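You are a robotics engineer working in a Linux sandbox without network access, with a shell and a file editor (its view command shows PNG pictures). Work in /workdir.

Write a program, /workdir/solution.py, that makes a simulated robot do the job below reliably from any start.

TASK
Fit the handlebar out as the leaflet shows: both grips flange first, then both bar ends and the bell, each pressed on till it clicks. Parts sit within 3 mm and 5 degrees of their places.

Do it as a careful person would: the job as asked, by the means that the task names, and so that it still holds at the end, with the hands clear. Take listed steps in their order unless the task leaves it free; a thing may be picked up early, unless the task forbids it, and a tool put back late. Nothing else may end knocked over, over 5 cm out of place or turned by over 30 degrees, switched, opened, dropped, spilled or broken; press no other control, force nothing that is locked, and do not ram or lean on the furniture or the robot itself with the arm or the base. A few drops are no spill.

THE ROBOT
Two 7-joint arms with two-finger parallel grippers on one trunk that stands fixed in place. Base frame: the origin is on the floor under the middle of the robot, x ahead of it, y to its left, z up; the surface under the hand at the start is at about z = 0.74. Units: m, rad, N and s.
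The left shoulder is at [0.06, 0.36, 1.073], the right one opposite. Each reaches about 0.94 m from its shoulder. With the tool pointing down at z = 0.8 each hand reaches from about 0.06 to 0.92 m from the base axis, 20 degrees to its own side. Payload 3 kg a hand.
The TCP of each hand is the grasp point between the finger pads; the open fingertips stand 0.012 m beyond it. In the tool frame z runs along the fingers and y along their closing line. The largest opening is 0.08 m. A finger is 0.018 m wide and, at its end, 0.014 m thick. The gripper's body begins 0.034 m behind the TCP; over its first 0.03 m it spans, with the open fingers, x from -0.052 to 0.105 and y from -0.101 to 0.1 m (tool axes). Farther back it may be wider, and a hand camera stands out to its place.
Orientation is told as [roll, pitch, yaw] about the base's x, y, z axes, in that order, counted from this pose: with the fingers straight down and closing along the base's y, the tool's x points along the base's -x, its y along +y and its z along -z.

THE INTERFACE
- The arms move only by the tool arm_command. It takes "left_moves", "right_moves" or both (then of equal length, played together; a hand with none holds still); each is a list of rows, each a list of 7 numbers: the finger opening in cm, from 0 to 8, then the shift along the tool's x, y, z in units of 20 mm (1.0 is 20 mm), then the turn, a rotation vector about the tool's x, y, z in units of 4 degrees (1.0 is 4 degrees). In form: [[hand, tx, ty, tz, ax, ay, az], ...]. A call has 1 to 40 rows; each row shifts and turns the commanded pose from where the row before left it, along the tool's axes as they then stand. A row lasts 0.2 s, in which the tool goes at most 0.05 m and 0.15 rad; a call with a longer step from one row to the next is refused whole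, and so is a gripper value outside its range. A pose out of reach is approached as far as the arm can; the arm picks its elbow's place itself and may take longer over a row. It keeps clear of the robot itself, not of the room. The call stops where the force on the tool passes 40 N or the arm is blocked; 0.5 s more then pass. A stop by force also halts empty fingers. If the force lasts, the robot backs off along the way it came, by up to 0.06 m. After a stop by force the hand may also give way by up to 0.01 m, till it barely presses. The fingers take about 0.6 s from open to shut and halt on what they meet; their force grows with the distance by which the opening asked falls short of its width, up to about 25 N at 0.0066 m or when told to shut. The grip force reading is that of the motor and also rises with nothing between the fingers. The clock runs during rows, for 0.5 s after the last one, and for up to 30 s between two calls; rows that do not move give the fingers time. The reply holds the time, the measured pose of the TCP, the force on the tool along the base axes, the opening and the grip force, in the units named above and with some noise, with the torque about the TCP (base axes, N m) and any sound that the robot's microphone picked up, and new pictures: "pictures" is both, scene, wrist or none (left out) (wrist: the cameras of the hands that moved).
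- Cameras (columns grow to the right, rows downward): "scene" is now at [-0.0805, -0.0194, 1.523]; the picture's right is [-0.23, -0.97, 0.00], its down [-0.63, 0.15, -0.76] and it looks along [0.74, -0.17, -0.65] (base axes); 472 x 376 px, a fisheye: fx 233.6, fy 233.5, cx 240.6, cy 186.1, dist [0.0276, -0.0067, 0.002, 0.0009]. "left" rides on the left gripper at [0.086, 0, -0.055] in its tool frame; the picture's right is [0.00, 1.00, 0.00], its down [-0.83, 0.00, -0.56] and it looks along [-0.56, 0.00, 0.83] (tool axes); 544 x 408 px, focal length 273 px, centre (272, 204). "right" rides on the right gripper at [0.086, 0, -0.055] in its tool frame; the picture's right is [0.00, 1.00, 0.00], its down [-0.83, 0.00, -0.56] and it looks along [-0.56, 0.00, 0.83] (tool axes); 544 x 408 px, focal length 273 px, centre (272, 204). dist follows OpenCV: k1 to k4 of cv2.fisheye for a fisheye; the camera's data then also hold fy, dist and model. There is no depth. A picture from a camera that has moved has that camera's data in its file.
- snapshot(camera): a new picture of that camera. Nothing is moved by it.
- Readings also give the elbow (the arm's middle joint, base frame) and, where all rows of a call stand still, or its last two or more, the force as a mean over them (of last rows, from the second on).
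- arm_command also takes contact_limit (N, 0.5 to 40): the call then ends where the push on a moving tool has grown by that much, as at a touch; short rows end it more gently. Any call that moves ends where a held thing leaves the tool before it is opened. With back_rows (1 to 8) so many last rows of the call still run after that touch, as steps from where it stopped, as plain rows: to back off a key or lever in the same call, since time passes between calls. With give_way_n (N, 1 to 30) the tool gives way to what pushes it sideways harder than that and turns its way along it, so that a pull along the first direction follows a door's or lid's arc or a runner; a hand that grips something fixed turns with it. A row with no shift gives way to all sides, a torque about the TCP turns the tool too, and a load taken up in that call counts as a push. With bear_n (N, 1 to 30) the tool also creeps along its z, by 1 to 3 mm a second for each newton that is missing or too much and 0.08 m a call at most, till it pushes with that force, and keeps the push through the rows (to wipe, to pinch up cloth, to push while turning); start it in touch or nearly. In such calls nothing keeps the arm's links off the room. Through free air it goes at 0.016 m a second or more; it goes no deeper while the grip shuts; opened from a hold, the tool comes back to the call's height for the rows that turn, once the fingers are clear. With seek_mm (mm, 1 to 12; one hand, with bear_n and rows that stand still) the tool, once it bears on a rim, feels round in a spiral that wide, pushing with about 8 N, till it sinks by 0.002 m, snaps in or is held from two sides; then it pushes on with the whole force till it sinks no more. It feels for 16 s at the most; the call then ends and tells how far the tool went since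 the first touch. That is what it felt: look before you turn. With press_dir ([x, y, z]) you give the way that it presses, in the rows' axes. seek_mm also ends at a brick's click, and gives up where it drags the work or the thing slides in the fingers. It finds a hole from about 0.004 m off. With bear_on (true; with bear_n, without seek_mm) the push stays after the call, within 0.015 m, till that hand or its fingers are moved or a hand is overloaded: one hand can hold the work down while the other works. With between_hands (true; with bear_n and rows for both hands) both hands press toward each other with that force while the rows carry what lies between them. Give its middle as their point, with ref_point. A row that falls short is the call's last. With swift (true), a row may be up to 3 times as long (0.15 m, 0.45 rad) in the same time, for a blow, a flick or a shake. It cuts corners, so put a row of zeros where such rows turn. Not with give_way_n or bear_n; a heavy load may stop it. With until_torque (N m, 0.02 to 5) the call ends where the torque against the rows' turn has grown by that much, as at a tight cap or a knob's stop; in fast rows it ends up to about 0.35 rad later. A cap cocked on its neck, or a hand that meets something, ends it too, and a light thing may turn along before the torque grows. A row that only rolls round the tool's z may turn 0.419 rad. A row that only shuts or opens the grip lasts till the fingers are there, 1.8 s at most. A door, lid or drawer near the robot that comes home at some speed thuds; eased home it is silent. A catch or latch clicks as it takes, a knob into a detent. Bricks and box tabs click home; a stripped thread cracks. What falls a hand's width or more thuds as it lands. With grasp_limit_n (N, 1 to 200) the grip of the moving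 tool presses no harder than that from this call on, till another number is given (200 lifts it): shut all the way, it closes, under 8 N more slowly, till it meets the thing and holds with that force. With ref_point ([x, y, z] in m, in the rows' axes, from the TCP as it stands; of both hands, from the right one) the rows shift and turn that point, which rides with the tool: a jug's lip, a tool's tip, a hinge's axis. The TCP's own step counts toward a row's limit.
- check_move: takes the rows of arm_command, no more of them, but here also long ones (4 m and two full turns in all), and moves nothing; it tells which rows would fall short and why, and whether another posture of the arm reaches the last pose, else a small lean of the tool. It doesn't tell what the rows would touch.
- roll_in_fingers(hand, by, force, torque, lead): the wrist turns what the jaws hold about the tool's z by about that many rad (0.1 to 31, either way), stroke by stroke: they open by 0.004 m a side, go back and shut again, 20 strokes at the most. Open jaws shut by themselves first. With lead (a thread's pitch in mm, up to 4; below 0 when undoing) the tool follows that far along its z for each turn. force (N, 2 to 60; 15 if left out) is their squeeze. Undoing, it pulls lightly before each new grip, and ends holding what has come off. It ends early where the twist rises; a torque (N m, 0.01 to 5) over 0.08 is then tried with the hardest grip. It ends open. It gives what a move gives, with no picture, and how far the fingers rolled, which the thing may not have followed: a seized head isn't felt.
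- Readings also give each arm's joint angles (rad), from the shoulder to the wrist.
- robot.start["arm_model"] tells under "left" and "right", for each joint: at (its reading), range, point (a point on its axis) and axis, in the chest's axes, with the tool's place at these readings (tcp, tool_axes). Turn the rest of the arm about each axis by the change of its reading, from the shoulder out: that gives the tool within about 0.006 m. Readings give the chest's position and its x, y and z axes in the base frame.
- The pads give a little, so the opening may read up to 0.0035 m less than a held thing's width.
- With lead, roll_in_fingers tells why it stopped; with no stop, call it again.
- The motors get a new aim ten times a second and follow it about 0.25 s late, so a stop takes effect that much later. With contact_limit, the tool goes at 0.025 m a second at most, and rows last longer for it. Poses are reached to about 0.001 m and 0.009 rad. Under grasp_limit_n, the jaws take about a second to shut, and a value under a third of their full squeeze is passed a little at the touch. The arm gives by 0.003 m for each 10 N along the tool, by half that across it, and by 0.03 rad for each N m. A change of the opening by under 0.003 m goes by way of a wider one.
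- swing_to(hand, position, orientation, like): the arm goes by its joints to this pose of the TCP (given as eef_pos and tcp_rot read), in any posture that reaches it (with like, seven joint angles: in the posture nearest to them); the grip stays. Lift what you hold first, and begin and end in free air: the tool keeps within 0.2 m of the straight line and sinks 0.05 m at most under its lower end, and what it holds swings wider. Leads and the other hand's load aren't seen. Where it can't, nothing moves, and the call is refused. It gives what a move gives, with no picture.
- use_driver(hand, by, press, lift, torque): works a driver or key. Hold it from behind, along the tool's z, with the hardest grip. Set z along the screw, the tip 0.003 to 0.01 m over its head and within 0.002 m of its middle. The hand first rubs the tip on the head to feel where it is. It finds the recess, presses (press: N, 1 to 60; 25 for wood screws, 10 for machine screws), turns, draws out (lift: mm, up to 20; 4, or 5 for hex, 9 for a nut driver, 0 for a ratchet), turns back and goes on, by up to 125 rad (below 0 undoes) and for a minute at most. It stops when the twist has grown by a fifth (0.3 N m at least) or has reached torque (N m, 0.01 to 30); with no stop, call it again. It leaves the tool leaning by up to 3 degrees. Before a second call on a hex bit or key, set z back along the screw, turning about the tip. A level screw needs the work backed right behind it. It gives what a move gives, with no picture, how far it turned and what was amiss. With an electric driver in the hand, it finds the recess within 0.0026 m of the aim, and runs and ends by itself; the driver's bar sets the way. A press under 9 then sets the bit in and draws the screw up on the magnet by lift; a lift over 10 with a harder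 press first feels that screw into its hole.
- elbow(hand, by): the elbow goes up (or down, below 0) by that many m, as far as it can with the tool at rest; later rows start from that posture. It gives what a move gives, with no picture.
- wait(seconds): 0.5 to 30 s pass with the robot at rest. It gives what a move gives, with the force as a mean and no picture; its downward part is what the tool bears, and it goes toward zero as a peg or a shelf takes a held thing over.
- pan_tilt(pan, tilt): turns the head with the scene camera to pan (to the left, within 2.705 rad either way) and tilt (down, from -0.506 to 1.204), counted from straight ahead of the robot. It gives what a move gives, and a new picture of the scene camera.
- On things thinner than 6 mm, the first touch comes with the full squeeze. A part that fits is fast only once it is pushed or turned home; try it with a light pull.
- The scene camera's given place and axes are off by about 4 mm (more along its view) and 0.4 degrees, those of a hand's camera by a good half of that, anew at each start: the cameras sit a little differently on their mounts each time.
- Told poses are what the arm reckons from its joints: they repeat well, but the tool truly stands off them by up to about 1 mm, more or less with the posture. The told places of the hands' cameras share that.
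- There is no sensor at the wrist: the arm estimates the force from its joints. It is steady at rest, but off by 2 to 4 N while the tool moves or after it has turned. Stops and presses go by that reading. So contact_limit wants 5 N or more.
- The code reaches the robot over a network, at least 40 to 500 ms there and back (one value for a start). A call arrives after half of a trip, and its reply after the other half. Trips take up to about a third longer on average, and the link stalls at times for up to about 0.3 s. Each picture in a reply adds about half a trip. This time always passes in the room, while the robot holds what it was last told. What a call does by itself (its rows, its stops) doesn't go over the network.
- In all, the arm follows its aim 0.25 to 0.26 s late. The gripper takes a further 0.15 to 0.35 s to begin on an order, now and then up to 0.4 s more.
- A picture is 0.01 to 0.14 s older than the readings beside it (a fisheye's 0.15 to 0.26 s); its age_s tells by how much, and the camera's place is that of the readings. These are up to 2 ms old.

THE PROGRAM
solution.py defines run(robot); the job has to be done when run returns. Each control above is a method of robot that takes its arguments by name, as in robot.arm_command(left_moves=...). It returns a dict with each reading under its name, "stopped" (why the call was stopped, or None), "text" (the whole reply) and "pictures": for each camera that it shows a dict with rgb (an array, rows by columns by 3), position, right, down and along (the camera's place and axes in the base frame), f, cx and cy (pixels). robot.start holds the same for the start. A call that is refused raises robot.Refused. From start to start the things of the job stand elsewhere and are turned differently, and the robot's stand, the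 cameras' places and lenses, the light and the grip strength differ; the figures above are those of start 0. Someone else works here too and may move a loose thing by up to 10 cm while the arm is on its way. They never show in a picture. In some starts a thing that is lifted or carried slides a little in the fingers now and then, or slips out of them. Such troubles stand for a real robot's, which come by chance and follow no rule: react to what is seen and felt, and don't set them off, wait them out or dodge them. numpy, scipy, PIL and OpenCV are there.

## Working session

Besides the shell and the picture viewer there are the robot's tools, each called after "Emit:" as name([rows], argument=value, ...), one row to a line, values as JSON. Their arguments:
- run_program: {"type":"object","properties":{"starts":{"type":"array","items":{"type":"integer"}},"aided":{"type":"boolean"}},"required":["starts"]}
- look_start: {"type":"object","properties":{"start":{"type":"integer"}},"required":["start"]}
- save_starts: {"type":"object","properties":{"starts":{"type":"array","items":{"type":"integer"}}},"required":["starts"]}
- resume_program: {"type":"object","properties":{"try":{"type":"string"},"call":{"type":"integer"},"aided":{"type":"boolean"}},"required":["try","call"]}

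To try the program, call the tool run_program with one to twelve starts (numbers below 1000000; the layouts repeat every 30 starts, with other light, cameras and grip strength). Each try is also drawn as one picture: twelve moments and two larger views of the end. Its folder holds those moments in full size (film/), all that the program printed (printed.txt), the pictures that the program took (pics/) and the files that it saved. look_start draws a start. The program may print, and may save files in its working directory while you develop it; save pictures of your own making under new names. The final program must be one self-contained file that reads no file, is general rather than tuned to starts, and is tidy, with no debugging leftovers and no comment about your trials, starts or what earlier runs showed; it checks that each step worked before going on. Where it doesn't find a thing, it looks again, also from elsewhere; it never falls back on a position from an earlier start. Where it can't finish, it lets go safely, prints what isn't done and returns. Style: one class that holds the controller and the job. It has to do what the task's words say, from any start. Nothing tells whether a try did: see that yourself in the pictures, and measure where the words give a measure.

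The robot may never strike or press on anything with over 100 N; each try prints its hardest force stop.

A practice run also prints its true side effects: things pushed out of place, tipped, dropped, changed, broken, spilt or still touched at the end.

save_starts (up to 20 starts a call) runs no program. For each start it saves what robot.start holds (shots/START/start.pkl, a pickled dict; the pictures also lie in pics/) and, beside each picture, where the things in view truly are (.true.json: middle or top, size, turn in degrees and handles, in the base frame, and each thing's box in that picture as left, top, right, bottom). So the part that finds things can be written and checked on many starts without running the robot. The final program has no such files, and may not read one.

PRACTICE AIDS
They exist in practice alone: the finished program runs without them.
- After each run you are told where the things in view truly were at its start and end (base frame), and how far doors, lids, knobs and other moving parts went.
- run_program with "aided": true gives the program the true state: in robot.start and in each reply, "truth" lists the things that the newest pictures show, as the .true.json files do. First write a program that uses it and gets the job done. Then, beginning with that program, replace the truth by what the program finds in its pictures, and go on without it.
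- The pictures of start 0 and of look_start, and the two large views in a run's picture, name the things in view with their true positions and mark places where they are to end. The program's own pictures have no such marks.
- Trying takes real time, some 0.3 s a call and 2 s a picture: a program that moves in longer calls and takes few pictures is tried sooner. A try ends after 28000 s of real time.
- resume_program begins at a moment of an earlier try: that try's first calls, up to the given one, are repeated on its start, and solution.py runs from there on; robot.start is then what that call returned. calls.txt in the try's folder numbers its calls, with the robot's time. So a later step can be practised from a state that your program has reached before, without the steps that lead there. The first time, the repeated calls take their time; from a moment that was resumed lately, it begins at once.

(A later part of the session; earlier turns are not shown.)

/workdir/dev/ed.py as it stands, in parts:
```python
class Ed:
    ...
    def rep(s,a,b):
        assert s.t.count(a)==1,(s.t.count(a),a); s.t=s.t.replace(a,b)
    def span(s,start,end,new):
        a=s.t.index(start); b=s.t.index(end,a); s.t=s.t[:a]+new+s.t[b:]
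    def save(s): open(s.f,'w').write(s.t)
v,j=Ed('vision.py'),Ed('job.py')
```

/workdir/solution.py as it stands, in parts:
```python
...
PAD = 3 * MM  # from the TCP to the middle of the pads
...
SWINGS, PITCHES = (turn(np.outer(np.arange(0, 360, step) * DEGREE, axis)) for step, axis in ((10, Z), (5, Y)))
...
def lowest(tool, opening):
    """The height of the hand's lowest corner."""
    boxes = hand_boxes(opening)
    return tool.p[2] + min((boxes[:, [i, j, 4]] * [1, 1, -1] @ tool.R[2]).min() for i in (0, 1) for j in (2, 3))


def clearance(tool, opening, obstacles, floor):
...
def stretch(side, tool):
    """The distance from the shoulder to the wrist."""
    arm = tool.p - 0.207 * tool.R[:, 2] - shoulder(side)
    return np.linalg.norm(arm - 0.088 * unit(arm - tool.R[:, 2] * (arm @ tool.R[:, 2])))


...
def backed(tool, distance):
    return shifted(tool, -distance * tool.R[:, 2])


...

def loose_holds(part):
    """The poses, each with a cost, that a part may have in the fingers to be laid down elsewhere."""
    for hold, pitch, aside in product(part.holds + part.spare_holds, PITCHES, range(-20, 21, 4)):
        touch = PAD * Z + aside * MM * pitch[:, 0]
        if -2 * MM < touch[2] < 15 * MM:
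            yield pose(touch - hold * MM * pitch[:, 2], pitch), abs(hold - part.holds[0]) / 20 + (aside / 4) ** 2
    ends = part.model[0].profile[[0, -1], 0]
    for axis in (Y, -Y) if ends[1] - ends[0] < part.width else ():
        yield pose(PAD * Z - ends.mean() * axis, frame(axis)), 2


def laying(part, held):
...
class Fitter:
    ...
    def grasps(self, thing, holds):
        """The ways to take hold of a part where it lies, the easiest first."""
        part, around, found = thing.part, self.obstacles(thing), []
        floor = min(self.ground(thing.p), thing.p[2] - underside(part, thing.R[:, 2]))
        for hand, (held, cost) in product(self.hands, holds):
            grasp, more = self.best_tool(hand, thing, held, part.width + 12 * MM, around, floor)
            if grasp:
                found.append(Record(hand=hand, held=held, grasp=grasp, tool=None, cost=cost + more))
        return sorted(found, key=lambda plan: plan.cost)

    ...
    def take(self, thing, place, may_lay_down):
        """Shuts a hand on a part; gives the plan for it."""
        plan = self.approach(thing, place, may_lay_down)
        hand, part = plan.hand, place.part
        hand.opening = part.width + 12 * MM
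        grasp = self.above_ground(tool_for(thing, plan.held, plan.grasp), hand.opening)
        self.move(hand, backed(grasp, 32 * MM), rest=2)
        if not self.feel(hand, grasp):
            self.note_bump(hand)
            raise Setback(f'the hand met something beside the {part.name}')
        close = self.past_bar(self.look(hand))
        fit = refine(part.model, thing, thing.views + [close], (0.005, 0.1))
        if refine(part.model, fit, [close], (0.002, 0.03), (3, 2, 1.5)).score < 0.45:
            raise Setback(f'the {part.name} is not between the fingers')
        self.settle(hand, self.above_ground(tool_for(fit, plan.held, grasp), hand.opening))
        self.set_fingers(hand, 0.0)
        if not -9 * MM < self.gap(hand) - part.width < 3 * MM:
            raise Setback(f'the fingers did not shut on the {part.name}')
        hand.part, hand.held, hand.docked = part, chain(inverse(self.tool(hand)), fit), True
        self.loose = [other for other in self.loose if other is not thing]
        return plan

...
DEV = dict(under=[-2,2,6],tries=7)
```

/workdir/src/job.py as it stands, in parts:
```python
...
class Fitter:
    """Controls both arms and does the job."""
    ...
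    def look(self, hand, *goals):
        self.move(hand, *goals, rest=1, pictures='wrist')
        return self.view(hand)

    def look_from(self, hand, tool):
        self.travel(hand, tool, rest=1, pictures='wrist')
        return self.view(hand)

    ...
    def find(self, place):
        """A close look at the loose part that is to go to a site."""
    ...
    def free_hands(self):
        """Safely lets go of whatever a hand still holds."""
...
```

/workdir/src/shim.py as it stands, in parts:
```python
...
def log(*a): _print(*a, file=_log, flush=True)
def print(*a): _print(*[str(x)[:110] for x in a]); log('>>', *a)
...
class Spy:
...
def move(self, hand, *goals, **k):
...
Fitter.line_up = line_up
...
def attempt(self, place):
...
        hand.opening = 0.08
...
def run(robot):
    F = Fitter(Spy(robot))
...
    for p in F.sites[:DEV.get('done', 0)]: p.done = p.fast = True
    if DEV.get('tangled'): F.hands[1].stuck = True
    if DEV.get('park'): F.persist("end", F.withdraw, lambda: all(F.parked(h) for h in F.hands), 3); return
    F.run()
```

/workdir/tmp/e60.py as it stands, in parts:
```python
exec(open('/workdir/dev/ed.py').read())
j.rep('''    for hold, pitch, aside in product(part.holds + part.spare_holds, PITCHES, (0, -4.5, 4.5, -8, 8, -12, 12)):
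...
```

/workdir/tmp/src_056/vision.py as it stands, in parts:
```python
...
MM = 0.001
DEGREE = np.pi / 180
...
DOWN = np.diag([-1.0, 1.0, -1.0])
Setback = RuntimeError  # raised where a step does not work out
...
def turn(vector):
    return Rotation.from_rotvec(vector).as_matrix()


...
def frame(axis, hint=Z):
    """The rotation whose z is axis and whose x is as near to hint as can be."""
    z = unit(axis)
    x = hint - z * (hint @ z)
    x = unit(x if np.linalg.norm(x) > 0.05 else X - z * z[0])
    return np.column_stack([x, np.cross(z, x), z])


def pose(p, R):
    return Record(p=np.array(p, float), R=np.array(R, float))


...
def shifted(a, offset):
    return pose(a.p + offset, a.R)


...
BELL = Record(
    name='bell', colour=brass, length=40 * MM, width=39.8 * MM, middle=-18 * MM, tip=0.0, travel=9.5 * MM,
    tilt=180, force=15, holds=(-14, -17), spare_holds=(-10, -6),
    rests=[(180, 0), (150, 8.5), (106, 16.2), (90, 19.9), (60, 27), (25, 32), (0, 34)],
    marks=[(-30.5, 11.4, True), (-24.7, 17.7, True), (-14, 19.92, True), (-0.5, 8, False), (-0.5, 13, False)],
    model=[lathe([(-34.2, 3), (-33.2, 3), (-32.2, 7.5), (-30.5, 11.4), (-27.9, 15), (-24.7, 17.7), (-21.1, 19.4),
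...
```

```bash
cd /workdir; cat runs/060_start356/log.txt | grep -v "sightings.*\(grip\|bar end\):" | cut -c1-200 | head -90
```

```text
#1 t630 l n17 pic [ 598.7  200.5 1112.3] [-0.2 14.1  0.1] F [-0.1, -4.4, 2.4] g79.9  
#2 t633 r n11 pic [ 600.1 -199.1 1112. ] [ 0.  14.2  0.2] F [-0.6, 0.4, -4.4] g79.9  
  = find_bar (1.6s) [625.3  29.8 875.3] [-0.7 -0.  -0.4] s0.82
  = sightings (1.8s) bell: [633.1  86.7 751.8] t173.2 y33.5 s0.70 T bell [627.  88. 768.] t0
  = sightings (0.6s) bell:  T bell [627.  88. 768.] t0
  = survey (4.5s) bell [633.1  86.7 751.8] t173.2 y33.5 s0.70; bar end [620.8  65.3 765.2] t107.8 y89.1 s0.52; bar end [ 501.2 -146.1  765.9] t94.3 y0.2 s0.56
#3 t642 r n10 [ 399.5 -399.2 1050.7] [ 0.  -0.4  0.3] F [-3.0, 2.2, -3.9] g79.9  
#4 t644 l n8 pic [633.3  86.2 955.7] [-0.1  0.   0.3] F [-1.6, -2.9, 2.9] g79.9  
  = sightings (0.8s) bell: [630.5  92.6 760.1] t143.4 y41.3 s0.71 T bell [627.  88. 768.] t0
  = find (0.8s) [630.5  92.6 760.1] t143.4 y41.3 s0.71
  !! plan: there is no way to take hold of the bell
>> bell: there is no way to take hold of the bell
#5 t660 l n10 pic [ 474.6  229.4 1079.8] [-0.1 -0.1  0.3] F [-0.9, -3.5, 2.9] g79.9  
#6 t663 l n7 [ 398.1  399.2 1048.7] [-0.3 -0.1  0.3] F [0.8, -3.6, 3.8] g79.9  
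#7 t665 r n10 pic [ 475.3 -169.5 1079.5] [-0.2 -0.2  0.3] F [-1.7, 1.0, -3.0] g79.9  
  = sightings (2.1s) bell: [ 495.2 -107.6  779. ] t73.2 y-0.2 s0.61; [625.8  87.7 753.4] t167.9 y-28.1 s0.66 T bell [627.  88. 768.] t0
  = sightings (1.5s) bell:  T bell [627.  88. 768.] t0
  = survey (6.2s) bell [ 495.2 -107.6  779. ] t73.2 y-0.2 s0.61; bell [625.8  87.7 753.4] t167.9 y-28.1 s0.66
#8 t674 r n9 [ 399.5 -399.7 1050.6] [ 0.  -0.3  0.3] F [-1.0, 0.4, -2.4] g79.9  
#9 t678 l n15 pic [625.7  87.6 955.4] [-0.1 -0.1  0.3] F [-0.9, -2.9, 1.9] g79.9  
  = sightings (0.8s) bell: [630.6  91.1 758. ] t151.5 y32.7 s0.76 T bell [627.  88. 768.] t0
  = find (8.1s) [630.6  91.1 758. ] t151.5 y32.7 s0.76
  !! plan: there is no way to take hold of the bell
>> bell: there is no way to take hold of the bell
#10 t696 l n10 pic [ 474.1  229.8 1079.6] [-0.1 -0.1  0.4] F [-0.5, -3.8, 2.7] g79.9  
#11 t699 l n7 [ 397.6  398.7 1048.5] [-0.3 -0.1  0.3] F [-0.3, -4.6, 4.1] g79.9  
#12 t701 r n10 pic [ 475.3 -169.8 1079.8] [-0.2 -0.2  0.3] F [-1.4, 1.1, -3.7] g79.9  
  = sightings (2.1s) bell: [624.8  87.7 754.1] t165.5 y-42.1 s0.68 T bell [627.  88. 768.] t0
  = sightings (0.8s) bell:  T bell [627.  88. 768.] t0
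  = survey (5.6s) bell [624.8  87.7 754.1] t165.5 y-42.1 s0.68; bar end [628.1  86.3 768.5] t139.0 y-37.9 s0.58
#13 t710 r n9 [ 400.1 -400.3 1049.9] [ 0.  -0.3  0.3] F [-1.1, 1.6, -4.2] g79.9  
#14 t711 l n5 pic [ 342.9  329.  1079. ] [-0.1 -0.1  0.4] F [-0.7, -1.9, 2.8] g79.9  
#15 t713 l n4 [ 397.6  400.1 1048.9] [-0.2  0.   0.3] F [-1.4, -4.0, 2.8] g79.9  
#16 t715 r n6 pic [ 345.2 -269.9 1079.3] [-0.2 -0.3  0.3] F [-1.8, 0.9, -3.5] g79.9  
  = sightings (2.4s) bell: [399.7 397.1 768.1] t63.4 y-0.6 s0.50; [627.2  87.1 750.7] t176.9 y61.9 s0.76 T bell [627.  88. 768.] t0
  = sightings (1.5s) bell: [ 368.5 -352.3  767.9] t73.1 y0.2 s0.56 T bell [627.  88. 768.] t0
  = survey (6.7s) bell [399.7 397.1 768.1] t63.4 y-0.6 s0.50; bell [627.2  87.1 750.7] t176.9 y61.9 s0.76; bell [ 368.5 -352.3  767.9] t73.1 y0.2 s0.56; bar end [480.8 350.9 765.9] t94.8 y-86.9 s0.52
#17 t724 r n5 [ 399.9 -400.5 1050. ] [ 0.  -0.1  0.3] F [-2.3, 0.7, -5.4] g79.9  
#18 t726 l n8 pic [398.3 396.1 953.6] [  0.1   0.  -49.8] F [0.2, -1.9, 1.8] g79.9  
  = sightings (2.1s) bell: [625.9  88.5 751.1] t179.5 y133.3 s0.76 T bell [627.  88. 768.] t0
  = find (15.5s) [625.9  88.5 751.1] t179.5 y133.3 s0.76
  = plan (20.4s) left held [-10.3   0.   25.1] t30.0 y0.0 cost 57.73 grasp [646.2  95.8 767.6] t149.8 y-160.8 yaw -160 RELAY
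  NEAR -0.9 at 38/40 travel look_from
#20 t756 l n27 pic [667.1 103.1 805.8] [  -0.2  -30.2 -159.7] F [2.2, -2.2, -2.2] g79.9  
  = approach (21.2s) [626.9  87.9 751.1] t178.4 y4.1 s0.76
#21 t758 l n3 [661.   99.9 797.1] [   0.7  -28.5 -160.1] F [0.2, -2.3, -2.5] g52.0  
#22 t760 l n8 L8 [657.6  99.5 789.2] [   0.7  -28.5 -160. ] F [2.3, 0.1, -0.6] g52.0 stopped in row 4 (left hand): TOUCH 
#23 t761 l n6 L8 [657.7  98.6 788.5] [   0.8  -28.5 -160. ] F [1.7, 0.2, -1.2] g52.0 stopped in row 3 (left hand): TOUCH 
  !! take: the hand met something beside the bell
>> bell: the hand met something beside the bell
  NEAR -2.4 at 2/39 travel look_from
#24 t768 l n34 pic [ 474.5  229.1 1079.9] [-0.2 -0.1  0.2] F [-0.5, -1.6, 5.5] g52.0  
#25 t771 l n7 [ 398.3  399.1 1048.7] [-0.4 -0.2  0.2] F [-1.2, -1.0, 5.4] g52.0  
#26 t773 r n10 pic [ 474.4 -169.3 1079.8] [-0.2 -0.2  0.3] F [-2.1, 0.4, -5.7] g79.9  
  = sightings (1.7s) bell: [491.5 -99.9 779.9] t63.9 y13.4 s0.52; [626.7  87.7 754.7] t163.5 y-34.4 s0.63 T bell [627.  88. 768.] t0
  = sightings (1.2s) bell:  T bell [627.  88. 768.] t0
  = survey (5.1s) bell [491.5 -99.9 779.9] t63.9 y13.4 s0.52; bell [626.7  87.7 754.7] t163.5 y-34.4 s0.63
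#27 t781 r n9 [ 399.3 -399.7 1050. ] [ 0.  -0.3  0.3] F [-0.4, 0.7, -3.8] g79.9  
#28 t783 l n5 pic [ 343.   329.  1079.2] [-0.2 -0.2  0.2] F [-1.3, 0.8, 5.6] g52.0  
#29 t784 l n4 [ 398.1  400.2 1048.9] [-0.4  0.   0.2] F [-1.8, -1.2, 5.9] g52.0  
#30 t786 r n6 pic [ 344.4 -270.  1079.5] [-0.2 -0.3  0.3] F [0.0, 0.8, -3.7] g79.9  
  = sightings (1.9s) bell: [625.  92. 761.] t145.0 y-14.4 s0.71 T bell [627.  88. 768.] t0
  = sightings (1.2s) bell: [ 368.3 -353.8  768.2] t73.2 y0.6 s0.54 T bell [627.  88. 768.] t0
  = survey (5.4s) bell [625.  92. 761.] t145.0 y-14.4 s0.71; bell [ 368.3 -353.8  768.2] t73.2 y0.6 s0.54; bar end [351.1   6.4 754.3] t89.9 y16.6 s0.51
#31 t794 r n8 pic [ 368.6 -353.8  954.3] [-0.3 -0.1 50.3] F [-1.5, -0.2, -2.4] g79.9  
  = sightings (1.5s) bell: [487.8 324.5 779.8] t62.0 y-42.5 s0.54 T bell [627.  88. 768.] t0
#32 t799 r n7 [ 400.  -399.7 1049.8] [ 0.1 -0.5  0.2] F [-1.8, 0.2, -4.1] g79.9  
#33 t802 l n14 pic [ 573.5  329.6 1079.5] [  0.2  -0.4 -89.8] F [-1.7, 1.1, 3.0] g52.0  
#34 t806 l n13 [ 398.3  399.2 1049.2] [ 0.  -0.3  0.4] F [-0.9, -1.1, 4.9] g52.0  
#35 t809 r n14 pic [ 574.8 -268.1 1080.4] [-0.4  0.4 90.5] F [0.7, 0.0, -0.4] g79.9  
  = sightings (1.6s) bell: [625.5  91.3 761.2] t152.0 y-96.0 s0.84 T bell [627.  88. 768.] t0
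  = sightings (0.6s) bell:  T bell [627.  88. 768.] t0
  = survey (4.3s) bell [625.5  91.3 761.2] t152.0 y-96.0 s0.84
#36 t817 r n13 [ 399.5 -399.4 1049.6] [-0.1  0.   0.1] F [-1.1, 0.4, -4.9] g79.9  
#37 t821 l n15 pic [624.8  91.2 954.7] [  0.    0.  -99.6] F [-0.1, 1.0, 2.8] g52.0  
  = sightings (1.8s) bell: [ 503.3 -105.7  767.1] t119.9 y0.2 s0.52 T bell [627.  88. 768.] t0
#38 t828 l n15 pic [ 473.9  229.8 1079. ] [ 0.  -0.1  0.5] F [-1.4, -1.7, 5.5] g52.0  
#39 t830 l n7 [ 397.6  399.3 1048.2] [-0.3 -0.2  0.3] F [-1.2, -2.0, 6.0] g52.0  
#40 t833 r n10 pic [ 474.4 -169.2 1078.9] [-0.1 -0.2  0.3] F [-0.3, 0.4, -4.2] g79.9  
  = sightings (1.7s) bell: [496.8 175.4 775.7] t73.1 y-0.8 s0.55; [625.4  87.3 755. ] t165.1 y-34.8 s0.68 T bell [627.  88. 768.] t0
  = sightings (1.7s) bell: [498.1 169.9 777.9] t72.7 y-0.2 s0.52 T bell [627.  88. 768.] t0
  = survey (5.5s) bell [625.4  87.3 755. ] t165.1 y-34.8 s0.68; bell [498.1 169.9 777.9] t72.7 y-0.2 s0.52
#41 t841 r n9 [ 399.8 -399.4 1049.9] [ 0.1 -0.3  0.3] F [-1.7, 1.2, -3.0] g79.9  
#42 t844 l n10 pic [497.  168.4 953.7] [-0.1 -0.2  0.3] F [-2.0, 0.2, 5.9] g52.0  
  = sightings (1.7s) bell: [627.4  87.5 750.2] t178.7 y-161.1 s0.89 T bell [627.  88. 768.] t0
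  = find (28.6s) [627.4  87.5 750.2] t178.7 y-161.1 s0.89
  !! plan: there is no way to take hold of the bell
>> bell: there is no way to take hold of the bell
#43 t863 l n6 pic [ 473.1  229.3 1077.9] [-0.2 -0.2  0.4] F [-1.9, -0.6, 5.3] g52.0  
#44 t865 l n7 [ 396.7  398.7 1047.5] [-0.3 -0.2  0.3] F [-0.3, -1.6, 5.8] g52.0  
```

```bash
cd /workdir; cat > tmp/e61.py <<'EOF'
exec(open('/workdir/dev/ed.py').read())
s=Ed('shim.py')
s.rep('''def run(robot):
    F = Fitter(Spy(robot))
''','''_attempt = Fitter.attempt
def attempt(self, place):
    if place.name == 'bell' and 'under' in DEV and not hasattr(place, 'pushed'):
        hand = self.hands[0]; self.free_hands(); thing = self.find(place)
        dx = DEV['under'][int(abs(self.robot.start['left_eef_pos'][0]) * 1e4) % len(DEV['under'])]
        true = lambda: np.array([t['centre'] for t in self.robot.truth if 'bell' in t['name']][0])
        b, R = true(), turn(-30 * DEGREE * Y) @ DOWN
        hand.opening = 0.016
        self.look_from(hand, pose([b[0] - 0.045, b[1], self.floor + 0.02], R))
        if np.linalg.norm(true() - b) > 0.005: raise Setback('dev: moved')
        place.pushed = 1
        self.move(hand, pose([self.bar.p[0] + (dx - 31) * MM, b[1], self.floor + 0.02], R), stride=0.004)
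        self.look(hand, shifted(hand.aim, -0.04 * X))
        log('>> UNDER wanted', dx, 'got', (true() - self.bar.p) / MM, 'bar x', self.bar.p[0])
        hand.opening = 0.08
        self.loose = [o for o in self.loose if o.part is not BELL] + [Record(p=true() - 0.016 * Z, R=frame(-Z), part=BELL, score=1.0)]
    return _attempt(self, place)
Fitter.attempt = attempt
_persist = Fitter.persist
Fitter.persist = lambda s, n, a, b, tries: _persist(s, n, a, b, min(tries, DEV.get('tries', 99)))
def run(robot):
    F = Fitter(Spy(robot))
    if 'under' in DEV: F.sites = F.sites[::4]
''')
s.save()
EOF
python tmp/e61.py; ./mk.sh "under=[-2,2,6],tries=7"
```

```text
1366 ../solution.py
```

Emit:
run_program(starts=[4,5,8,14,15,24,25,7], aided=true)

```text
start 4: the program ran to its end; ended at 188 s after 74 calls; force stops 3, the hardest at 40 N; side effects: none; picture: runs/061_start4/film.png
truly, at the start (base frame, m): orange handlebar grip middle [0.636, 0.1, 0.775], turned -74.0 degrees; black bar end middle [0.636, 0.247, 0.775], turned -90.0 degrees; orange handlebar grip middle [0.636, -0.24, 0.775], turned -105.0 degrees; black bar end middle [0.636, -0.387, 0.775], turned -90.0 degrees; brass bell middle [0.699, 0.134, 0.768], turned -40.0 degrees; silver handlebar middle [0.776, -0.07, 0.828], turned -90.0 degrees; handlebar kit board middle [0.716, -0.07, 0.766], turned -90.0 degrees
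truly, at the end (base frame, m): orange handlebar grip middle [0.777, 0.083, 0.875], turned 83.0 degrees; black bar end middle [0.637, 0.247, 0.776], turned -90.0 degrees; orange handlebar grip middle [0.637, -0.24, 0.775], turned -116.0 degrees; black bar end middle [0.636, -0.387, 0.776], turned -90.0 degrees; brass bell middle [0.777, -0.012, 0.911], turned -81.0 degrees
bell: the left arm stopped in row 14 (left hand): the force on the tool passed its limit at 40 N (the readings
bell: the left arm stopped in row 14 (left hand): the force on the tool passed its limit at 40 N (the readings
bell: the left arm stopped in row 4 (left hand): the force on the tool passed its limit at 40 N (the readings 
All five parts are on.

start 5: the program ran to its end; ended at 307 s after 314 calls; force stops 1, the hardest at 40 N; side effects: hb bell is still touched; picture: runs/061_start5/film.png
truly, at the start (base frame, m): orange handlebar grip middle [0.486, 0.15, 0.775], turned -74.0 degrees; black bar end middle [0.486, 0.298, 0.775], turned -90.0 degrees; orange handlebar grip middle [0.486, -0.19, 0.775], turned -105.0 degrees; black bar end middle [0.486, -0.337, 0.775], turned -90.0 degrees; brass bell middle [0.557, 0.159, 0.768], turned 25.0 degrees; silver handlebar middle [0.626, -0.02, 0.828], turned -90.0 degrees
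truly, at the end (base frame, m): orange handlebar grip middle [0.626, 0.134, 0.875], turned 110.0 degrees; black bar end middle [0.486, 0.298, 0.775], turned -90.0 degrees; orange handlebar grip middle [0.486, -0.19, 0.775], turned -115.0 degrees; black bar end middle [0.486, -0.337, 0.775], turned -90.0 degrees; brass bell middle [0.641, 0.159, 0.785], turned 32.0 degrees; silver handlebar middle [0.626, -0.019, 0.829], turned -90.0 degrees; handlebar kit board middle [0.566, -0.02, 0.766], turned -90.0 degrees; paste pot middle [0.726, 0.515, 0.761], turned -100.0 degrees; lube dropper middle [0.826, 0.51, 0.779], turned 90.0 degrees; handlebar leaflet middle [0.957, -0.102, 0.873], turned -90.0 degrees; teal stunt peg middle [0.916, 0.51, 0.765], turned 90.0 degrees
bell: the left arm stopped in row 8 (left hand): the force on the tool passed its limit at 40 N (the readings 
bell: there is no room to lay the bell down
bell: there is no room to lay the bell down
bell: there is no room to lay the bell down
bell: there is no room to lay the bell down
bell: there is no room to lay the bell down
end: there is no room to lay the bell down
end: there is no room to lay the bell down
end: there is no room to lay the bell down
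Not done: bell

start 8: the program ran to its end; ended at 376 s after 148 calls; force stops 0; side effects: none; picture: runs/061_start8/film.png
truly, at the start (base frame, m): orange handlebar grip middle [0.536, 0.25, 0.775], turned -74.0 degrees; black bar end middle [0.536, 0.397, 0.775], turned -90.0 degrees; orange handlebar grip middle [0.536, -0.09, 0.775], turned -106.0 degrees; black bar end middle [0.536, -0.237, 0.775], turned -90.0 degrees; brass bell middle [0.618, 0.229, 0.768], turned 174.0 degrees; silver handlebar middle [0.676, 0.08, 0.828], turned -90.0 degrees
truly, at the end (base frame, m): orange handlebar grip middle [0.677, 0.233, 0.876], turned 124.0 degrees; orange handlebar grip middle [0.536, -0.09, 0.775], turned -116.0 degrees; black bar end middle [0.536, -0.237, 0.776], turned -90.0 degrees; brass bell middle [0.676, 0.137, 0.911], turned 106.0 degrees
bell: the bell has slipped out of the fingers
bell: the bell does not lie where it did
bell: the bell has slipped out of the fingers
All five parts are on.

start 14: the program ran to its end; ended at 219 s after 85 calls; force stops 0; side effects: none; picture: runs/061_start14/film.png
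truly, at the start (base frame, m): orange handlebar grip middle [0.536, 0.15, 0.775], turned -73.0 degrees; black bar end middle [0.536, 0.297, 0.775], turned -90.0 degrees; orange handlebar grip middle [0.536, -0.19, 0.775], turned -106.0 degrees; black bar end middle [0.536, -0.337, 0.775], turned -90.0 degrees; brass bell middle [0.621, 0.079, 0.768], turned -105.0 degrees; silver handlebar middle [0.676, -0.02, 0.828], turned -90.0 degrees; handlebar kit board middle [0.616, -0.02, 0.766], turned -90.0 degrees
truly, at the end (base frame, m): orange handlebar grip middle [0.678, 0.133, 0.876], turned 84.0 degrees; orange handlebar grip middle [0.537, -0.189, 0.775], turned -116.0 degrees; black bar end middle [0.537, -0.337, 0.776], turned -90.0 degrees; brass bell middle [0.678, 0.037, 0.911], turned -86.0 degrees; white axle bolt pack middle [0.596, 0.65, 0.751], turned -86.0 degrees
All five parts are on.

start 15: the program ran to its end; ended at 406 s after 120 calls; force stops 0; side effects: none; picture: runs/061_start15/film.png
truly, at the start (base frame, m): orange handlebar grip middle [0.586, 0.05, 0.775], turned -74.0 degrees; black bar end middle [0.586, 0.198, 0.775], turned -90.0 degrees; orange handlebar grip middle [0.586, -0.29, 0.775], turned -106.0 degrees; black bar end middle [0.586, -0.437, 0.775], turned -90.0 degrees; brass bell middle [0.663, 0.059, 0.768], turned 13.0 degrees; silver handlebar middle [0.726, -0.12, 0.828], turned -90.0 degrees; handlebar kit board middle [0.666, -0.12, 0.766], turned -90.0 degrees
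truly, at the end (base frame, m): orange handlebar grip middle [0.727, 0.033, 0.876], turned 97.0 degrees; black bar end middle [0.586, 0.198, 0.775], turned -90.0 degrees; orange handlebar grip middle [0.586, -0.29, 0.775], turned -167.0 degrees; black bar end middle [0.586, -0.437, 0.775], turned -90.0 degrees; brass bell middle [0.727, -0.062, 0.911], turned -171.0 degrees; white axle bolt pack middle [0.646, 0.55, 0.751], turned -86.0 degrees
bell: the hand met something beside the bell
bell: the hand met something beside the bell
bell: the bell has slipped out of the fingers
bell: the bell does not lie where it did
All five parts are on.

start 24: the program ran to its end; ended at 205 s after 76 calls; force stops 0; side effects: none; picture: runs/061_start24/film.png
truly, at the start (base frame, m): orange handlebar grip middle [0.536, 0.15, 0.775], turned -74.0 degrees; black bar end middle [0.536, 0.298, 0.775], turned -90.0 degrees; orange handlebar grip middle [0.536, -0.19, 0.775], turned -105.0 degrees; black bar end middle [0.536, -0.337, 0.775], turned -90.0 degrees; brass bell middle [0.598, 0.06, 0.768], turned 106.0 degrees; silver handlebar middle [0.676, -0.02, 0.828], turned -90.0 degrees; handlebar kit board middle [0.616, -0.02, 0.766], turned -90.0 degrees
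truly, at the end (base frame, m): orange handlebar grip middle [0.678, 0.134, 0.875], turned 78.0 degrees; black bar end middle [0.538, 0.298, 0.776], turned -90.0 degrees; orange handlebar grip middle [0.537, -0.189, 0.775], turned -115.0 degrees; black bar end middle [0.537, -0.337, 0.776], turned -90.0 degrees; brass bell middle [0.678, 0.038, 0.911], turned 148.0 degrees; white axle bolt pack middle [0.596, 0.65, 0.751], turned -86.0 degrees
All five parts are on.

start 25: the program ran to its end; ended at 511 s after 137 calls; force stops 0; side effects: none; picture: runs/061_start25/film.png
truly, at the start (base frame, m): orange handlebar grip middle [0.636, 0.05, 0.775], turned -74.0 degrees; black bar end middle [0.636, 0.198, 0.775], turned -90.0 degrees; orange handlebar grip middle [0.636, -0.29, 0.775], turned -105.0 degrees; black bar end middle [0.636, -0.437, 0.775], turned -90.0 degrees; brass bell middle [0.7, -0.039, 0.768], turned -175.0 degrees; silver handlebar middle [0.776, -0.12, 0.828], turned -90.0 degrees; handlebar kit board middle [0.716, -0.12, 0.766], turned -90.0 degrees
truly, at the end (base frame, m): orange handlebar grip middle [0.778, 0.033, 0.876], turned 178.0 degrees; black bar end middle [0.636, 0.198, 0.775], turned -90.0 degrees; orange handlebar grip middle [0.636, -0.29, 0.775], turned -118.0 degrees; black bar end middle [0.636, -0.437, 0.775], turned -90.0 degrees; brass bell middle [0.798, -0.044, 0.768], turned 97.0 degrees; white axle bolt pack middle [0.696, 0.55, 0.751], turned -86.0 degrees
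bell: the fingers did not shut on the bell
bell: there is no way to take hold of the bell
bell: there is no way to take hold of the bell
bell: there is no way to take hold of the bell
bell: there is no way to take hold of the bell
bell: there is no way to take hold of the bell
bell: no bell is to be seen
Not done: bell

start 7: the program ran to its end; ended at 197 s after 70 calls; force stops 7, the hardest at 40 N; side effects: none; picture: runs/061_start7/film.png
truly, at the start (base frame, m): orange handlebar grip middle [0.636, 0.2, 0.775], turned -74.0 degrees; black bar end middle [0.636, 0.348, 0.775], turned -90.0 degrees; orange handlebar grip middle [0.636, -0.14, 0.775], turned -105.0 degrees; black bar end middle [0.636, -0.287, 0.775], turned -90.0 degrees; brass bell middle [0.691, 0.235, 0.768], turned 6.0 degrees; silver handlebar middle [0.776, 0.03, 0.828], turned -90.0 degrees
truly, at the end (base frame, m): orange handlebar grip middle [0.776, 0.184, 0.875], turned 7.0 degrees; black bar end middle [0.636, 0.347, 0.776], turned -90.0 degrees; orange handlebar grip middle [0.636, -0.14, 0.775], turned -113.0 degrees; black bar end middle [0.636, -0.287, 0.776], turned -90.0 degrees; brass bell middle [0.692, 0.178, 0.768], turned 18.0 degrees
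bell: the left arm stopped in row 14 (left hand): the force on the tool passed its limit at 40 N (the readings
bell: the left arm stopped in row 14 (left hand): the force on the tool passed its limit at 40 N (the readings
bell: the left arm stopped in row 14 (left hand): the force on the tool passed its limit at 40 N (the readings
bell: the left arm stopped in row 14 (left hand): the force on the tool passed its limit at 40 N (the readings
bell: the left arm stopped in row 14 (left hand): the force on the tool passed its limit at 40 N (the readings
bell: the left arm stopped in row 14 (left hand): the force on the tool passed its limit at 40 N (the readings
bell: the left arm stopped in row 14 (left hand): the force on the tool passed its limit at 40 N (the readings
Not done: bell
```

```bash
cd /workdir; for r in runs/061_*; do echo "== $r"; sed -n '/UNDER/,$p' $r/log.txt | grep -E "^>>|= plan|= find |= take|= approach|TOUCH|NEAR|thud" | cut -c1-165 | head -24; done
```

```text
== runs/061_start14
>> UNDER wanted 6 got [   8.2   99.9 -109.3] bar x 0.6767806494199861
  = find (0.6s) [683.5  81.1 752. ] t177.2 y171.4 s0.76
  = plan (15.8s) left held [-1.3  0.  26.3] t40.0 y0.0 cost 56.50 grasp [666.5  81.  772.2] t142.8 y0.6 yaw -0 RELAY
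  NEAR 2.6 at 19/20 travel look_from
  = approach (16.6s) [684.8  80.2 750.7] t178.0 y174.3 s0.76
#42 t112 l n8 L8 [659.8  79.9 784.8] [  0.3 -38.8  -0.5] F [-2.7, -1.6, -0.7] g51.6 stopped in row 7 (left hand): TOUCH 
  = take (16.7s) [ 2.1 -0.2 30. ] t40.5 y-0.0
  NEAR -2.9 at 0/15 carry lay_down
  = find (1.2s) [559.6 -20.1 760.8] t146.0 y-3.2 s0.67
  = plan (0.4s) right held [-4.8  0.  16.2] t20.0 y180.0 cost 1.60 grasp [551.1 -19.4 775.3] t165.3 y-16.8 yaw 6 tool [676.   38.  912.3] t160.3 y-69.9 yaw 110
  = plan (0.7s) right held [ 0.  0. 17.] t0.0 y0.0 cost 0.01 grasp [555.  -18.9 767.9] t179.0 y12.9 yaw 50 tool [677.1  37.3 909.7] t179.3 y-63.3 yaw 70
  = approach (6.8s) [555.1 -18.8 750.9] t179.4 y12.2 s0.67
  = take (7.0s) [-0.4  0.1 16.6] t0.0 y-126.5
>> All five parts are on.
== runs/061_start15
>> UNDER wanted -2 got [  -0.2  176.4 -108.8] bar x 0.7262479676069097
  = find (1.2s) [726.3  61.6 754.2] t169.0 y67.2 s0.66
  = plan (13.0s) left held [-1.3  0.  26.3] t40.0 y0.0 cost 48.25 grasp [714.   72.4 774.9] t144.4 y-39.7 yaw -56 RELAY
  NEAR 1.9 at 24/25 travel look_from
  = plan (13.8s) left held [-0.1  0.  23.8] t35.0 y0.0 cost 38.14 grasp [712.9  60.  770.3] t146.5 y-9.0 yaw -10 RELAY
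  NEAR 1.5 at 31/32 travel look_from
  = approach (28.4s) [725.4  59.1 751.4] t179.1 y172.9 s0.66
#40 t131 l n8 L8 [708.8  63.1 776.2] [ -0.3 -33.7  -9.9] F [1.6, 0.1, 0.3] g51.8 stopped in row 8 (left hand): TOUCH 
#41 t132 l n2 L8 [709.3  62.6 775.7] [ -0.4 -33.6  -9.9] F [1.1, 0.2, 0.8] g51.8 stopped in row 2 (left hand): TOUCH 
>> bell: the hand met something beside the bell
  NEAR -0.4 at 0/24 travel look_from
  = find (6.9s) [725.   59.7 751.2] t179.0 y159.9 s0.71
  = plan (14.4s) right held [-0.1  0.  23.8] t35.0 y0.0 cost 45.05 grasp [711.8  57.3 770.9] t145.8 y10.7 yaw 10 RELAY
  NEAR 2.9 at 45/46 travel look_from
  = approach (15.2s) [727.3  59.2 751.4] t178.8 y-165.4 s0.71
#51 t184 r n8 L8 [709.4  57.3 776.4] [  0.2 -33.5  10.1] F [-1.0, 1.1, 1.0] g52.0 stopped in row 8 (right hand): TOUCH 
#52 t185 r n2 L8 [709.5  56.8 775.5] [  0.1 -33.1  10.3] F [0.8, -1.8, -0.7] g52.0 stopped in row 2 (right hand): TOUCH 
>> bell: the hand met something beside the bell
  NEAR -1.6 at 1/49 park make_way
  = find (11.6s) [725.2  58.7 751.6] t177.7 y-101.4 s0.76
  = plan (14.0s) right held [-8.8  0.  27.7] t30.0 y0.0 cost 56.20 grasp [704.1  55.7 771.5] t150.8 y6.2 yaw 11 RELAY
  NEAR 2.2 at 45/46 travel look_from
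  = approach (14.7s) [725.6  59.3 752. ] t179.3 y-158.0 s0.76
  = take (14.8s) [-8.5 -0.2 28.2] t29.9 y-0.0
== runs/061_start24
>> UNDER wanted 6 got [   5.8   78.1 -109.1] bar x 0.6751539462070867
  = find (0.6s) [680.2  59.3 751.8] t178.4 y-149.3 s0.68
  = plan (16.8s) left held [-8.4  0.  25.9] t35.0 y0.0 cost 60.23 grasp [659.2  63.3 768.7] t146.2 y-11.5 yaw -10 RELAY
  NEAR 1.7 at 18/19 travel look_from
  = approach (17.5s) [680.9  59.5 751.1] t178.0 y-176.3 s0.68
#37 t112 l n8 L8 [645.1  65.2 794.9] [ -0.8 -33.8  -9.2] F [-3.0, 2.3, -1.8] g52.0 stopped in row 4 (left hand): TOUCH 
  = take (17.6s) [-6.5  0.5 28.1] t35.2 y-0.0
  NEAR -6.6 at 0/17 carry lay_down
  = find (1.7s) [550.9 -22.1 752.1] t177.5 y-157.7 s0.65
  = plan (0.6s) right held [ 0.  0. 17.] t0.0 y0.0 cost 0.02 grasp [551.6 -21.8 769.1] t177.5 y-157.7 yaw 40 tool [675.3  38.3 911.4] t179.4 y-109.9 yaw 70
  = approach (3.5s) [552.9 -20.7 752. ] t179.8 y47.6 s0.65
  = take (3.6s) [-0.3  0.2 16.5] t0.3 y-3.4
>> All five parts are on.
== runs/061_start25
>> UNDER wanted -2 got [   0.1   79.4 -109.4] bar x 0.775929231736337
  = find (0.6s) [775.6 -38.3 752.2] t177.8 y-172.2 s0.76
  = plan (9.0s) left held [-8.4  0.  25.9] t35.0 y0.0 cost 45.21 grasp [754.8 -34.4 769.4] t147.0 y-11.0 yaw -10 RELAY
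  = approach (9.8s) [776.7 -38.3 750.5] t178.1 y178.2 s0.76
>> bell: the fingers did not shut on the bell
  NEAR 1.5 at 1/3 let_go free_hands
  = find (5.8s) [797.6 -43.9 752. ] t178.5 y179.3 s0.80
>> bell: there is no way to take hold of the bell
  = find (20.2s) [797.8 -44.3 752. ] t178.4 y-154.6 s0.70
>> bell: there is no way to take hold of the bell
  = find (17.5s) [797.9 -43.4 752. ] t178.7 y143.6 s0.77
>> bell: there is no way to take hold of the bell
  = find (17.6s) [801.6 -44.4 761.4] t145.2 y-17.7 s0.62
>> bell: there is no way to take hold of the bell
  = find (17.7s) [797.5 -43.9 752. ] t178.3 y168.7 s0.77
>> bell: there is no way to take hold of the bell
>> bell: no bell is to be seen
>> Not done: bell
== runs/061_start4
== runs/061_start5
>> UNDER wanted 6 got [   4.4  175.8 -109.6] bar x 0.6255695228973092
  = find (17.2s) [635.3 155.6 753.3] t175.6 y-158.6 s0.56
  = plan (15.8s) left held [ 8.5  0.  17.7] t30.0 y0.0 cost 13.97 grasp [638.2 156.2 772.7] t145.8 y-176.3 yaw -179 tool [625.8  39.8 915. ] t149.9 y-109.6 yaw -110
  NEAR 2.6 at 25/26 travel look_from
  = approach (18.5s) [630.1 158.4 750.9] t179.9 y-72.6 s0.56
  NEAR -11.3 at 11/12 take g
>> bell: the left arm stopped in row 8 (left hand): the force on the tool passed its limit at 40 N (the readings are from after the stop); the commanded pose is now 
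  = find (8.2s) [629.7 157.5 752.3] t178.3 y-79.9 s0.75
  = plan (16.2s) left held [ 3.2  0.  21.5] t35.0 y0.0 cost 23.40 grasp [639.3 158.  771.8] t145.3 y-177.6 yaw -181 RELAY
  = approach (16.9s) [630.  158.1 751.5] t178.6 y-93.2 s0.75
  NEAR 2.0 at 11/12 take g
  = take (17.1s) [ 3.1 -0.1 21.5] t34.7 y-0.1
>> bell: there is no room to lay the bell down
>> bell: there is no room to lay the bell down
>> bell: there is no room to lay the bell down
>> bell: there is no room to lay the bell down
>> bell: there is no room to lay the bell down
>> end: there is no room to lay the bell down
>> end: there is no room to lay the bell down
>> end: there is no room to lay the bell down
>> Not done: bell
== runs/061_start7
== runs/061_start8
>> UNDER wanted 2 got [   4.7  145.9 -108.3] bar x 0.6762713185797852
  = find (7.8s) [679.6 228.3 751. ] t178.4 y151.4 s0.60
  = plan (12.4s) right held [-3.4  0.  26.1] t35.0 y0.0 cost 40.95 grasp [662.4 228.  770.9] t146.4 y1.1 yaw -0 RELAY
  = approach (13.2s) [683.2 227.8 751.8] t177.9 y168.2 s0.60
  = take (13.3s) [-3.   0.  26.8] t34.7 y-0.0
  NEAR -5.0 at 0/22 carry lay_down
#60 t154 r n17 L6 [534.3  80.4 772.9] [  0.2 -32.7  -0.1] F [-0.6, -0.5, 0.7] g37.2 stopped in row 17 (right hand): TOUCH 
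#61 t155 r n3 L6 [534.4  80.2 773. ] [  0.2 -32.7  -0.1] F [0.2, -0.4, 0.7] g37.2 stopped in row 3 (right hand): TOUCH 
  = find (8.6s) [552.5  81.6 751.4] t177.3 y31.9 s0.63
  = plan (0.8s) left held [ 0.  0. 17.] t0.0 y0.0 cost 0.06 grasp [551.8  81.1 768.3] t177.3 y31.9 yaw -130 tool [676.2 138.7 910.4] t179.1 y-66.4 yaw -60
  = approach (3.7s) [552.8  81.2 750.9] t179.2 y-119.4 s0.63
  = take (3.8s) [ 0.4 -1.2 17.6] t0.3 y-82.5
>> bell: the bell has slipped out of the fingers
  = find (1.1s) [551.9  82.6 752.6] t174.5 y76.0 s0.71
  = plan (0.7s) left held [ 0.  0. 17.] t0.0 y0.0 cost 0.22 grasp [551.5  81.  769.5] t174.5 y76.0 yaw -114 tool [676.6 138.1 911.6] t179.8 y-26.6 yaw -60
>> bell: the bell does not lie where it did
  = find (7.7s) [600.8 167.3 757.4] t158.5 y22.6 s0.73
  = plan (0.5s) left held [-2.4  0.  16.8] t10.0 y180.0 cost 0.70 grasp [595.5 165.  773.4] t168.2 y31.0 yaw 13 tool [677.2 138.  911.6] t170.1 y129.8 yaw -50
  = plan (0.8s) left held [ 3.   0.  19.7] t10.0 y0.0 cost 0.68 grasp [598.1 166.  771.3] t169.9 y-11.3 yaw -10 tool [676.8 138.5 914.5] t170.0 y-88.7 yaw -90
  = approach (7.2s) [598.4 165.8 751.7] t178.8 y-38.7 s0.73
  = take (7.3s) [ 3.3 -0.1 19.2] t10.2 y0.2
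>> bell: the bell has slipped out of the fingers
  = find (1.6s) [581.  165.9 761.7] t142.5 y4.5 s0.63
  = plan (0.5s) left held [-4.8  0.  16.2] t20.0 y180.0 cost 1.89 grasp [571.6 165.  775.6] t161.9 y15.5 yaw -4 tool [677.5 137.9 911.3] t160.2 y139.9 yaw -40
```

```bash
cd /workdir; sed -n '/UNDER/,$p' runs/061_start5/log.txt | grep -v "sightings" | cut -c1-230 | sed -n '8,62p'; grep -B3 -m1 "passed its limit" runs/061_start7/log.txt | cut -c1-200
```

```text
#37 t110 l n13 pic [625.9 154.5 957. ] [-0.1  0.  -0.1] F [-0.5, 1.3, 4.0] g79.8  
#38 t115 l n13 pic [ 342.8  282.4 1081.6] [-0.1 -0.2 -0.1] F [1.6, -1.4, 4.3] g79.8  
#39 t117 l n5 [ 397.9  401.2 1051.4] [-0.3  0.  -0.2] F [0.3, -0.5, 2.4] g79.8  
#40 t119 r n5 pic [ 345.2 -317.5 1082.9] [0.  0.  0.1] F [-0.4, -1.9, -2.0] g80.1  
  = survey (6.0s) grip [ 484.8 -189.6  775.3] t83.2 y94.6 s0.86; bell [798.1 500.7 775.5] t20.0 y-113.4 s0.63; bell [625.4 152.1 753.1] t176.3 y-163.6 s0.78; bar end [486.9 299.7 772.6] t90.6 y-86.2 s0.54; bar end [ 494.8 -149.6  
#41 t126 r n4 [ 399.8 -400.6 1053.3] [0.2 0.1 0.2] F [-1.1, 0.0, -0.5] g80.1  
#42 t130 l n13 pic [622.5 152.2 956.7] [  0.1  -0.1 -50.3] F [1.5, -0.6, 1.2] g79.8  
  = find (17.2s) [635.3 155.6 753.3] t175.6 y-158.6 s0.56
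  = plan (15.8s) left held [ 8.5  0.  17.7] t30.0 y0.0 cost 13.97 grasp [638.2 156.2 772.7] t145.8 y-176.3 yaw -179 tool [625.8  39.8 915. ] t149.9 y-109.6 yaw -110
#44 t152 l n14 pic [665.4  -4.2 962.6] [   0.   -30.  -109.9] F [2.2, -0.2, 0.5] g79.8  
#45 t154 l n5 pic [562.7  33.6 962.2] [   0.1  -29.9 -109.9] F [2.4, -1.7, 0.6] g79.8  
  = see_bar (2.0s) [626.  -18.2 877.2] [-0.6 -0.1  0.2] s0.81 T handlebar [626. -19. 829.] t1
  NEAR 2.6 at 25/26 travel look_from
#46 t159 l n18 pic [707.4 154.9 957. ] [   2.   -34.  -176.5] F [2.2, -1.4, 0.9] g79.8  ['left hand out of reach, approached as far as the arm can: row 10 (row 10: the arm is stretched; short by 0.011 m and 0.052 rad)']
  = approach (18.5s) [630.1 158.4 750.9] t179.9 y-72.6 s0.56
  NEAR -11.3 at 11/12 take g
#47 t162 l n8 [655.7 159.  819.5] [   0.3  -31.9 -178.2] F [4.4, -2.4, 4.5] g51.8 stopped in row 8 (left hand): the force on the tool passed its limit at 40 N (the readings are from after the stop); the commanded pose is now the m
  !! take: the left arm stopped in row 8 (left hand): the force on the tool passed its limit at 40 N (the readings are from after the stop); the commanded pose is now the measured one
>> bell: the left arm stopped in row 8 (left hand): the force on the tool passed its limit at 40 N (the readings are from after the stop); the commanded pose is now the measured one
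#48 t164 l n6 [707.5 161.  956.9] [   0.6  -31.2 -178.4] F [2.3, -1.8, 0.0] g51.8  
#49 t165 l n1 L8 [707.3 161.5 956.7] [   0.5  -31.3 -178.4] F [-0.6, -1.3, 0.3] g51.8  
#50 t169 l n15 L8 [ 704.9  162.2 1016.6] [   0.5  -31.2 -178.4] F [-0.6, 1.4, -2.6] g51.8  
#51 t173 l n0 [ 399.9  400.5 1052.2] [ 0.2 -0.1  0. ] F [-1.1, 3.0, 1.5] g51.8  
#52 t178 l n16 pic [797.2 500.  955.7] [-0.1  0.2 -0.1] F [-0.3, 2.9, 3.0] g51.8  
#53 t182 l n17 pic [ 475.8  181.9 1083.2] [-0.1  0.2 -0.1] F [-1.3, 2.3, 1.8] g51.8  
#54 t184 l n8 [ 399.3  400.9 1052.9] [-0.3  0.1 -0.1] F [-1.4, 1.8, 2.7] g51.8  
#55 t187 r n8 pic [ 475.5 -217.5 1083.8] [0.  0.  0.1] F [-2.1, -1.1, -1.5] g80.1  
  = survey (5.4s) grip [ 485.6 -189.9  773.6] t89.7 y90.2 s0.80; bell [496.  114.6 781.2] t73.9 y-0.5 s0.64; bell [629.1 156.2 752.2] t178.8 y151.4 s0.69; bar end [487.6 301.4 768.1] t90.4 y-90.1 s0.77; bar end [ 486.2 -342.9  768
#56 t194 r n7 [ 398.6 -400.3 1053.5] [ 0.2 -0.1  0.2] F [-0.8, -1.0, 0.6] g80.1  
#57 t198 l n12 pic [495.6 115.4 959.3] [-0.2  0.3 -0.1] F [-1.0, 2.3, 1.0] g51.8  
  = find (8.2s) [629.7 157.5 752.3] t178.3 y-79.9 s0.75
  = plan (16.2s) left held [ 3.2  0.  21.5] t35.0 y0.0 cost 23.40 grasp [639.3 158.  771.8] t145.3 y-177.6 yaw -181 RELAY
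#59 t224 l n37 pic [711.8 160.5 958.1] [   2.3  -33.7 -174.8] F [0.2, 2.2, -1.2] g79.8  ['left hand out of reach, approached as far as the arm can: row 29 (row 29: the arm is stretched; short by 0.009 m and 0.105 rad)']
  = approach (16.9s) [630.  158.1 751.5] t178.6 y-93.2 s0.75
  NEAR 2.0 at 11/12 take g
#60 t227 l n8 [658.7 160.5 798. ] [  1.9 -35.2 178.6] F [0.1, 2.6, -0.9] g51.8  
#61 t229 l n8 L8 [641.  160.6 772.6] [  1.9 -35.1 178.6] F [0.5, -2.8, 0.5] g51.8  
#62 t230 l n1 pic [640.8 160.5 772.3] [  1.9 -35.2 178.6] F [0.7, -3.5, 0.0] g51.8  
#63 t231 l n1 [641.  160.6 772.3] [  -1.4  -33.8 -179.4] F [-0.2, -1.0, -0.4] g51.8  
#64 t232 l n1 [639.9 158.3 772.4] [  -1.3  -33.8 -179.4] F [0.9, -0.2, 1.2] g51.8  
#65 t234 l n4 [639.8 158.4 771.2] [  -1.3  -33.8 -179.5] F [0.5, -1.9, -0.5] g38.5  
  = take (17.1s) [ 3.1 -0.1 21.5] t34.7 y-0.1
#66 t236 l n5 L10 [651.2 158.5 788.3] [  -1.3  -33.9 -179.4] F [-1.4, 0.0, -0.8] g38.5  
#67 t237 l n1 pic [651.1 158.3 788.2] [  -1.3  -33.8 -179.5] F [-0.6, 0.4, -0.3] g38.5  
  = see_held (0.0s) [ 4.5 -0.3 20.8] t35.9 y0.5 s0.62 world [643.3 159.  768.4] t177.8 y20.7 T bell [641. 159. 785.] t0
#68 check left hand would fall short: row 2 (row 2: the arm is stretched; short by 0.022 m and 0.0 rad; another posture of the arm reaches the last pose)
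#69 check left hand would fall short: row 2 (row 2: the arm is stretched; short by 0.022 m and 0.0 rad; another posture of the arm reaches the last pose)
#70 check left hand would fall short: row 2 (row 2: the arm is stretched; short by 0.022 m and 0.0 rad; another posture of the arm reaches the last pose)
#71 check left hand would fall short: row 2 (row 2: the arm is stretched; short by 0.022 m and 0.0 rad; another posture of the arm reaches the last pose)
#72 check left hand would fall short: row 2 (row 2: the arm is stretched; short by 0.022 m and 0.0 rad; another posture of the arm reaches the last pose)
#73 check left hand would fall short: row 2 (row 2: the arm is stretched; short by 0.022 m and 0.0 rad; another posture of the arm reaches the last pose)
#74 check left hand would fall short: row 2 (row 2: the arm is stretched; short by 0.022 m and 0.0 rad; another posture of the arm reaches the last pose)
#75 check left hand would fall short: row 2 (row 2: the arm is stretched; short by 0.022 m and 0.0 rad; another posture of the arm reaches the last pose)
#76 check left hand would fall short: row 2 (row 2: the arm is stretched; short by 0.022 m and 0.0 rad; another posture of the arm reaches the last pose)
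#77 check left hand would fall short: row 2 (row 2: the arm is stretched; short by 0.022 m and 0.0 rad; another posture of the arm reaches the last pose)
#29 t75 l n16 pic [689.2 232.9 956.9] [-0.2  0.2  0. ] F [2.8, -0.8, 2.7] g50.2  
  = sightings (1.2s) bell: [690.2 237.7 755.8] t166.7 y78.9 s0.77 T bell [691. 235. 768.] t0
  = find (1.2s) [690.2 237.7 755.8] t166.7 y78.9 s0.77
#30 t80 l n14 pic [641.5 234.2 775.3] [  0.2 -29.7   0. ] F [0.7, -2.5, 4.8] g16.0 stopped in row 14 (left hand): the force on the tool passed its limit at 40 N (the readings are from after the stop);
```

```bash
cd /workdir; cat > tmp/e62.py <<'EOF'
exec(open('/workdir/dev/ed.py').read())
j.span('def loose_holds(part):','    ends = part.model[0]','''def loose_holds(part):
    """The poses, each with a cost, that a part may have in the fingers to be laid down elsewhere.

    The costliest are pinches with the pads' corners, which reach farthest under the bar.
    """
    for hold, pitch, aside in product(part.holds + part.spare_holds, PITCHES, range(-20, 21, 4)):
        touch = PAD * Z + aside * MM * pitch[:, 0]
        if -2 * MM < touch[2] < 15 * MM:
            cost = abs(hold - part.holds[0]) / 20 + (aside / 4) ** 2 + max(touch[2] / MM - 8, 0)
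            yield pose(touch - hold * MM * pitch[:, 2], pitch), cost
''')
j.rep('''            if grasp:
                found.append''','''            if grasp and stretch(hand.side, backed(grasp, 0.13)) < 0.705:
                found.append''')
j.rep('''        self.move(hand, backed(grasp, 32 * MM), rest=2)
''','''        self.move(hand, backed(grasp, 32 * MM), stride=4 * MM, rest=2, contact_limit=8)
''')
j.rep('''                return tool
        raise Setback(f'there is no room''','''                return tool
        hand.stuck = True
        raise Setback(f'there is no room''')
j.save()
s=Ed('shim.py'); s.rep('F.sites[::4]','F.sites[::2]'); s.save()
EOF
python tmp/e62.py; ./mk.sh "under=[1,6,14],tries=7"; python - <<'EOF'
exec(open('/workdir/solution.py').read().split('# ---- development')[0])
for p,rot in (([.7074,.1549,.957],[2,-34,-176.5]),([.6393,.158,.7718],[0,-35,180])):
    t=pose(p,Rotation.from_euler('xyz',rot,degrees=True).as_matrix()@DOWN); print(stretch(1,t),stretch(1,backed(t,.13)))
EOF
```

```text
1371 ../solution.py
0.7179890296656073 0.8069057955770427
0.6586195351029333 0.7257693799115297
```

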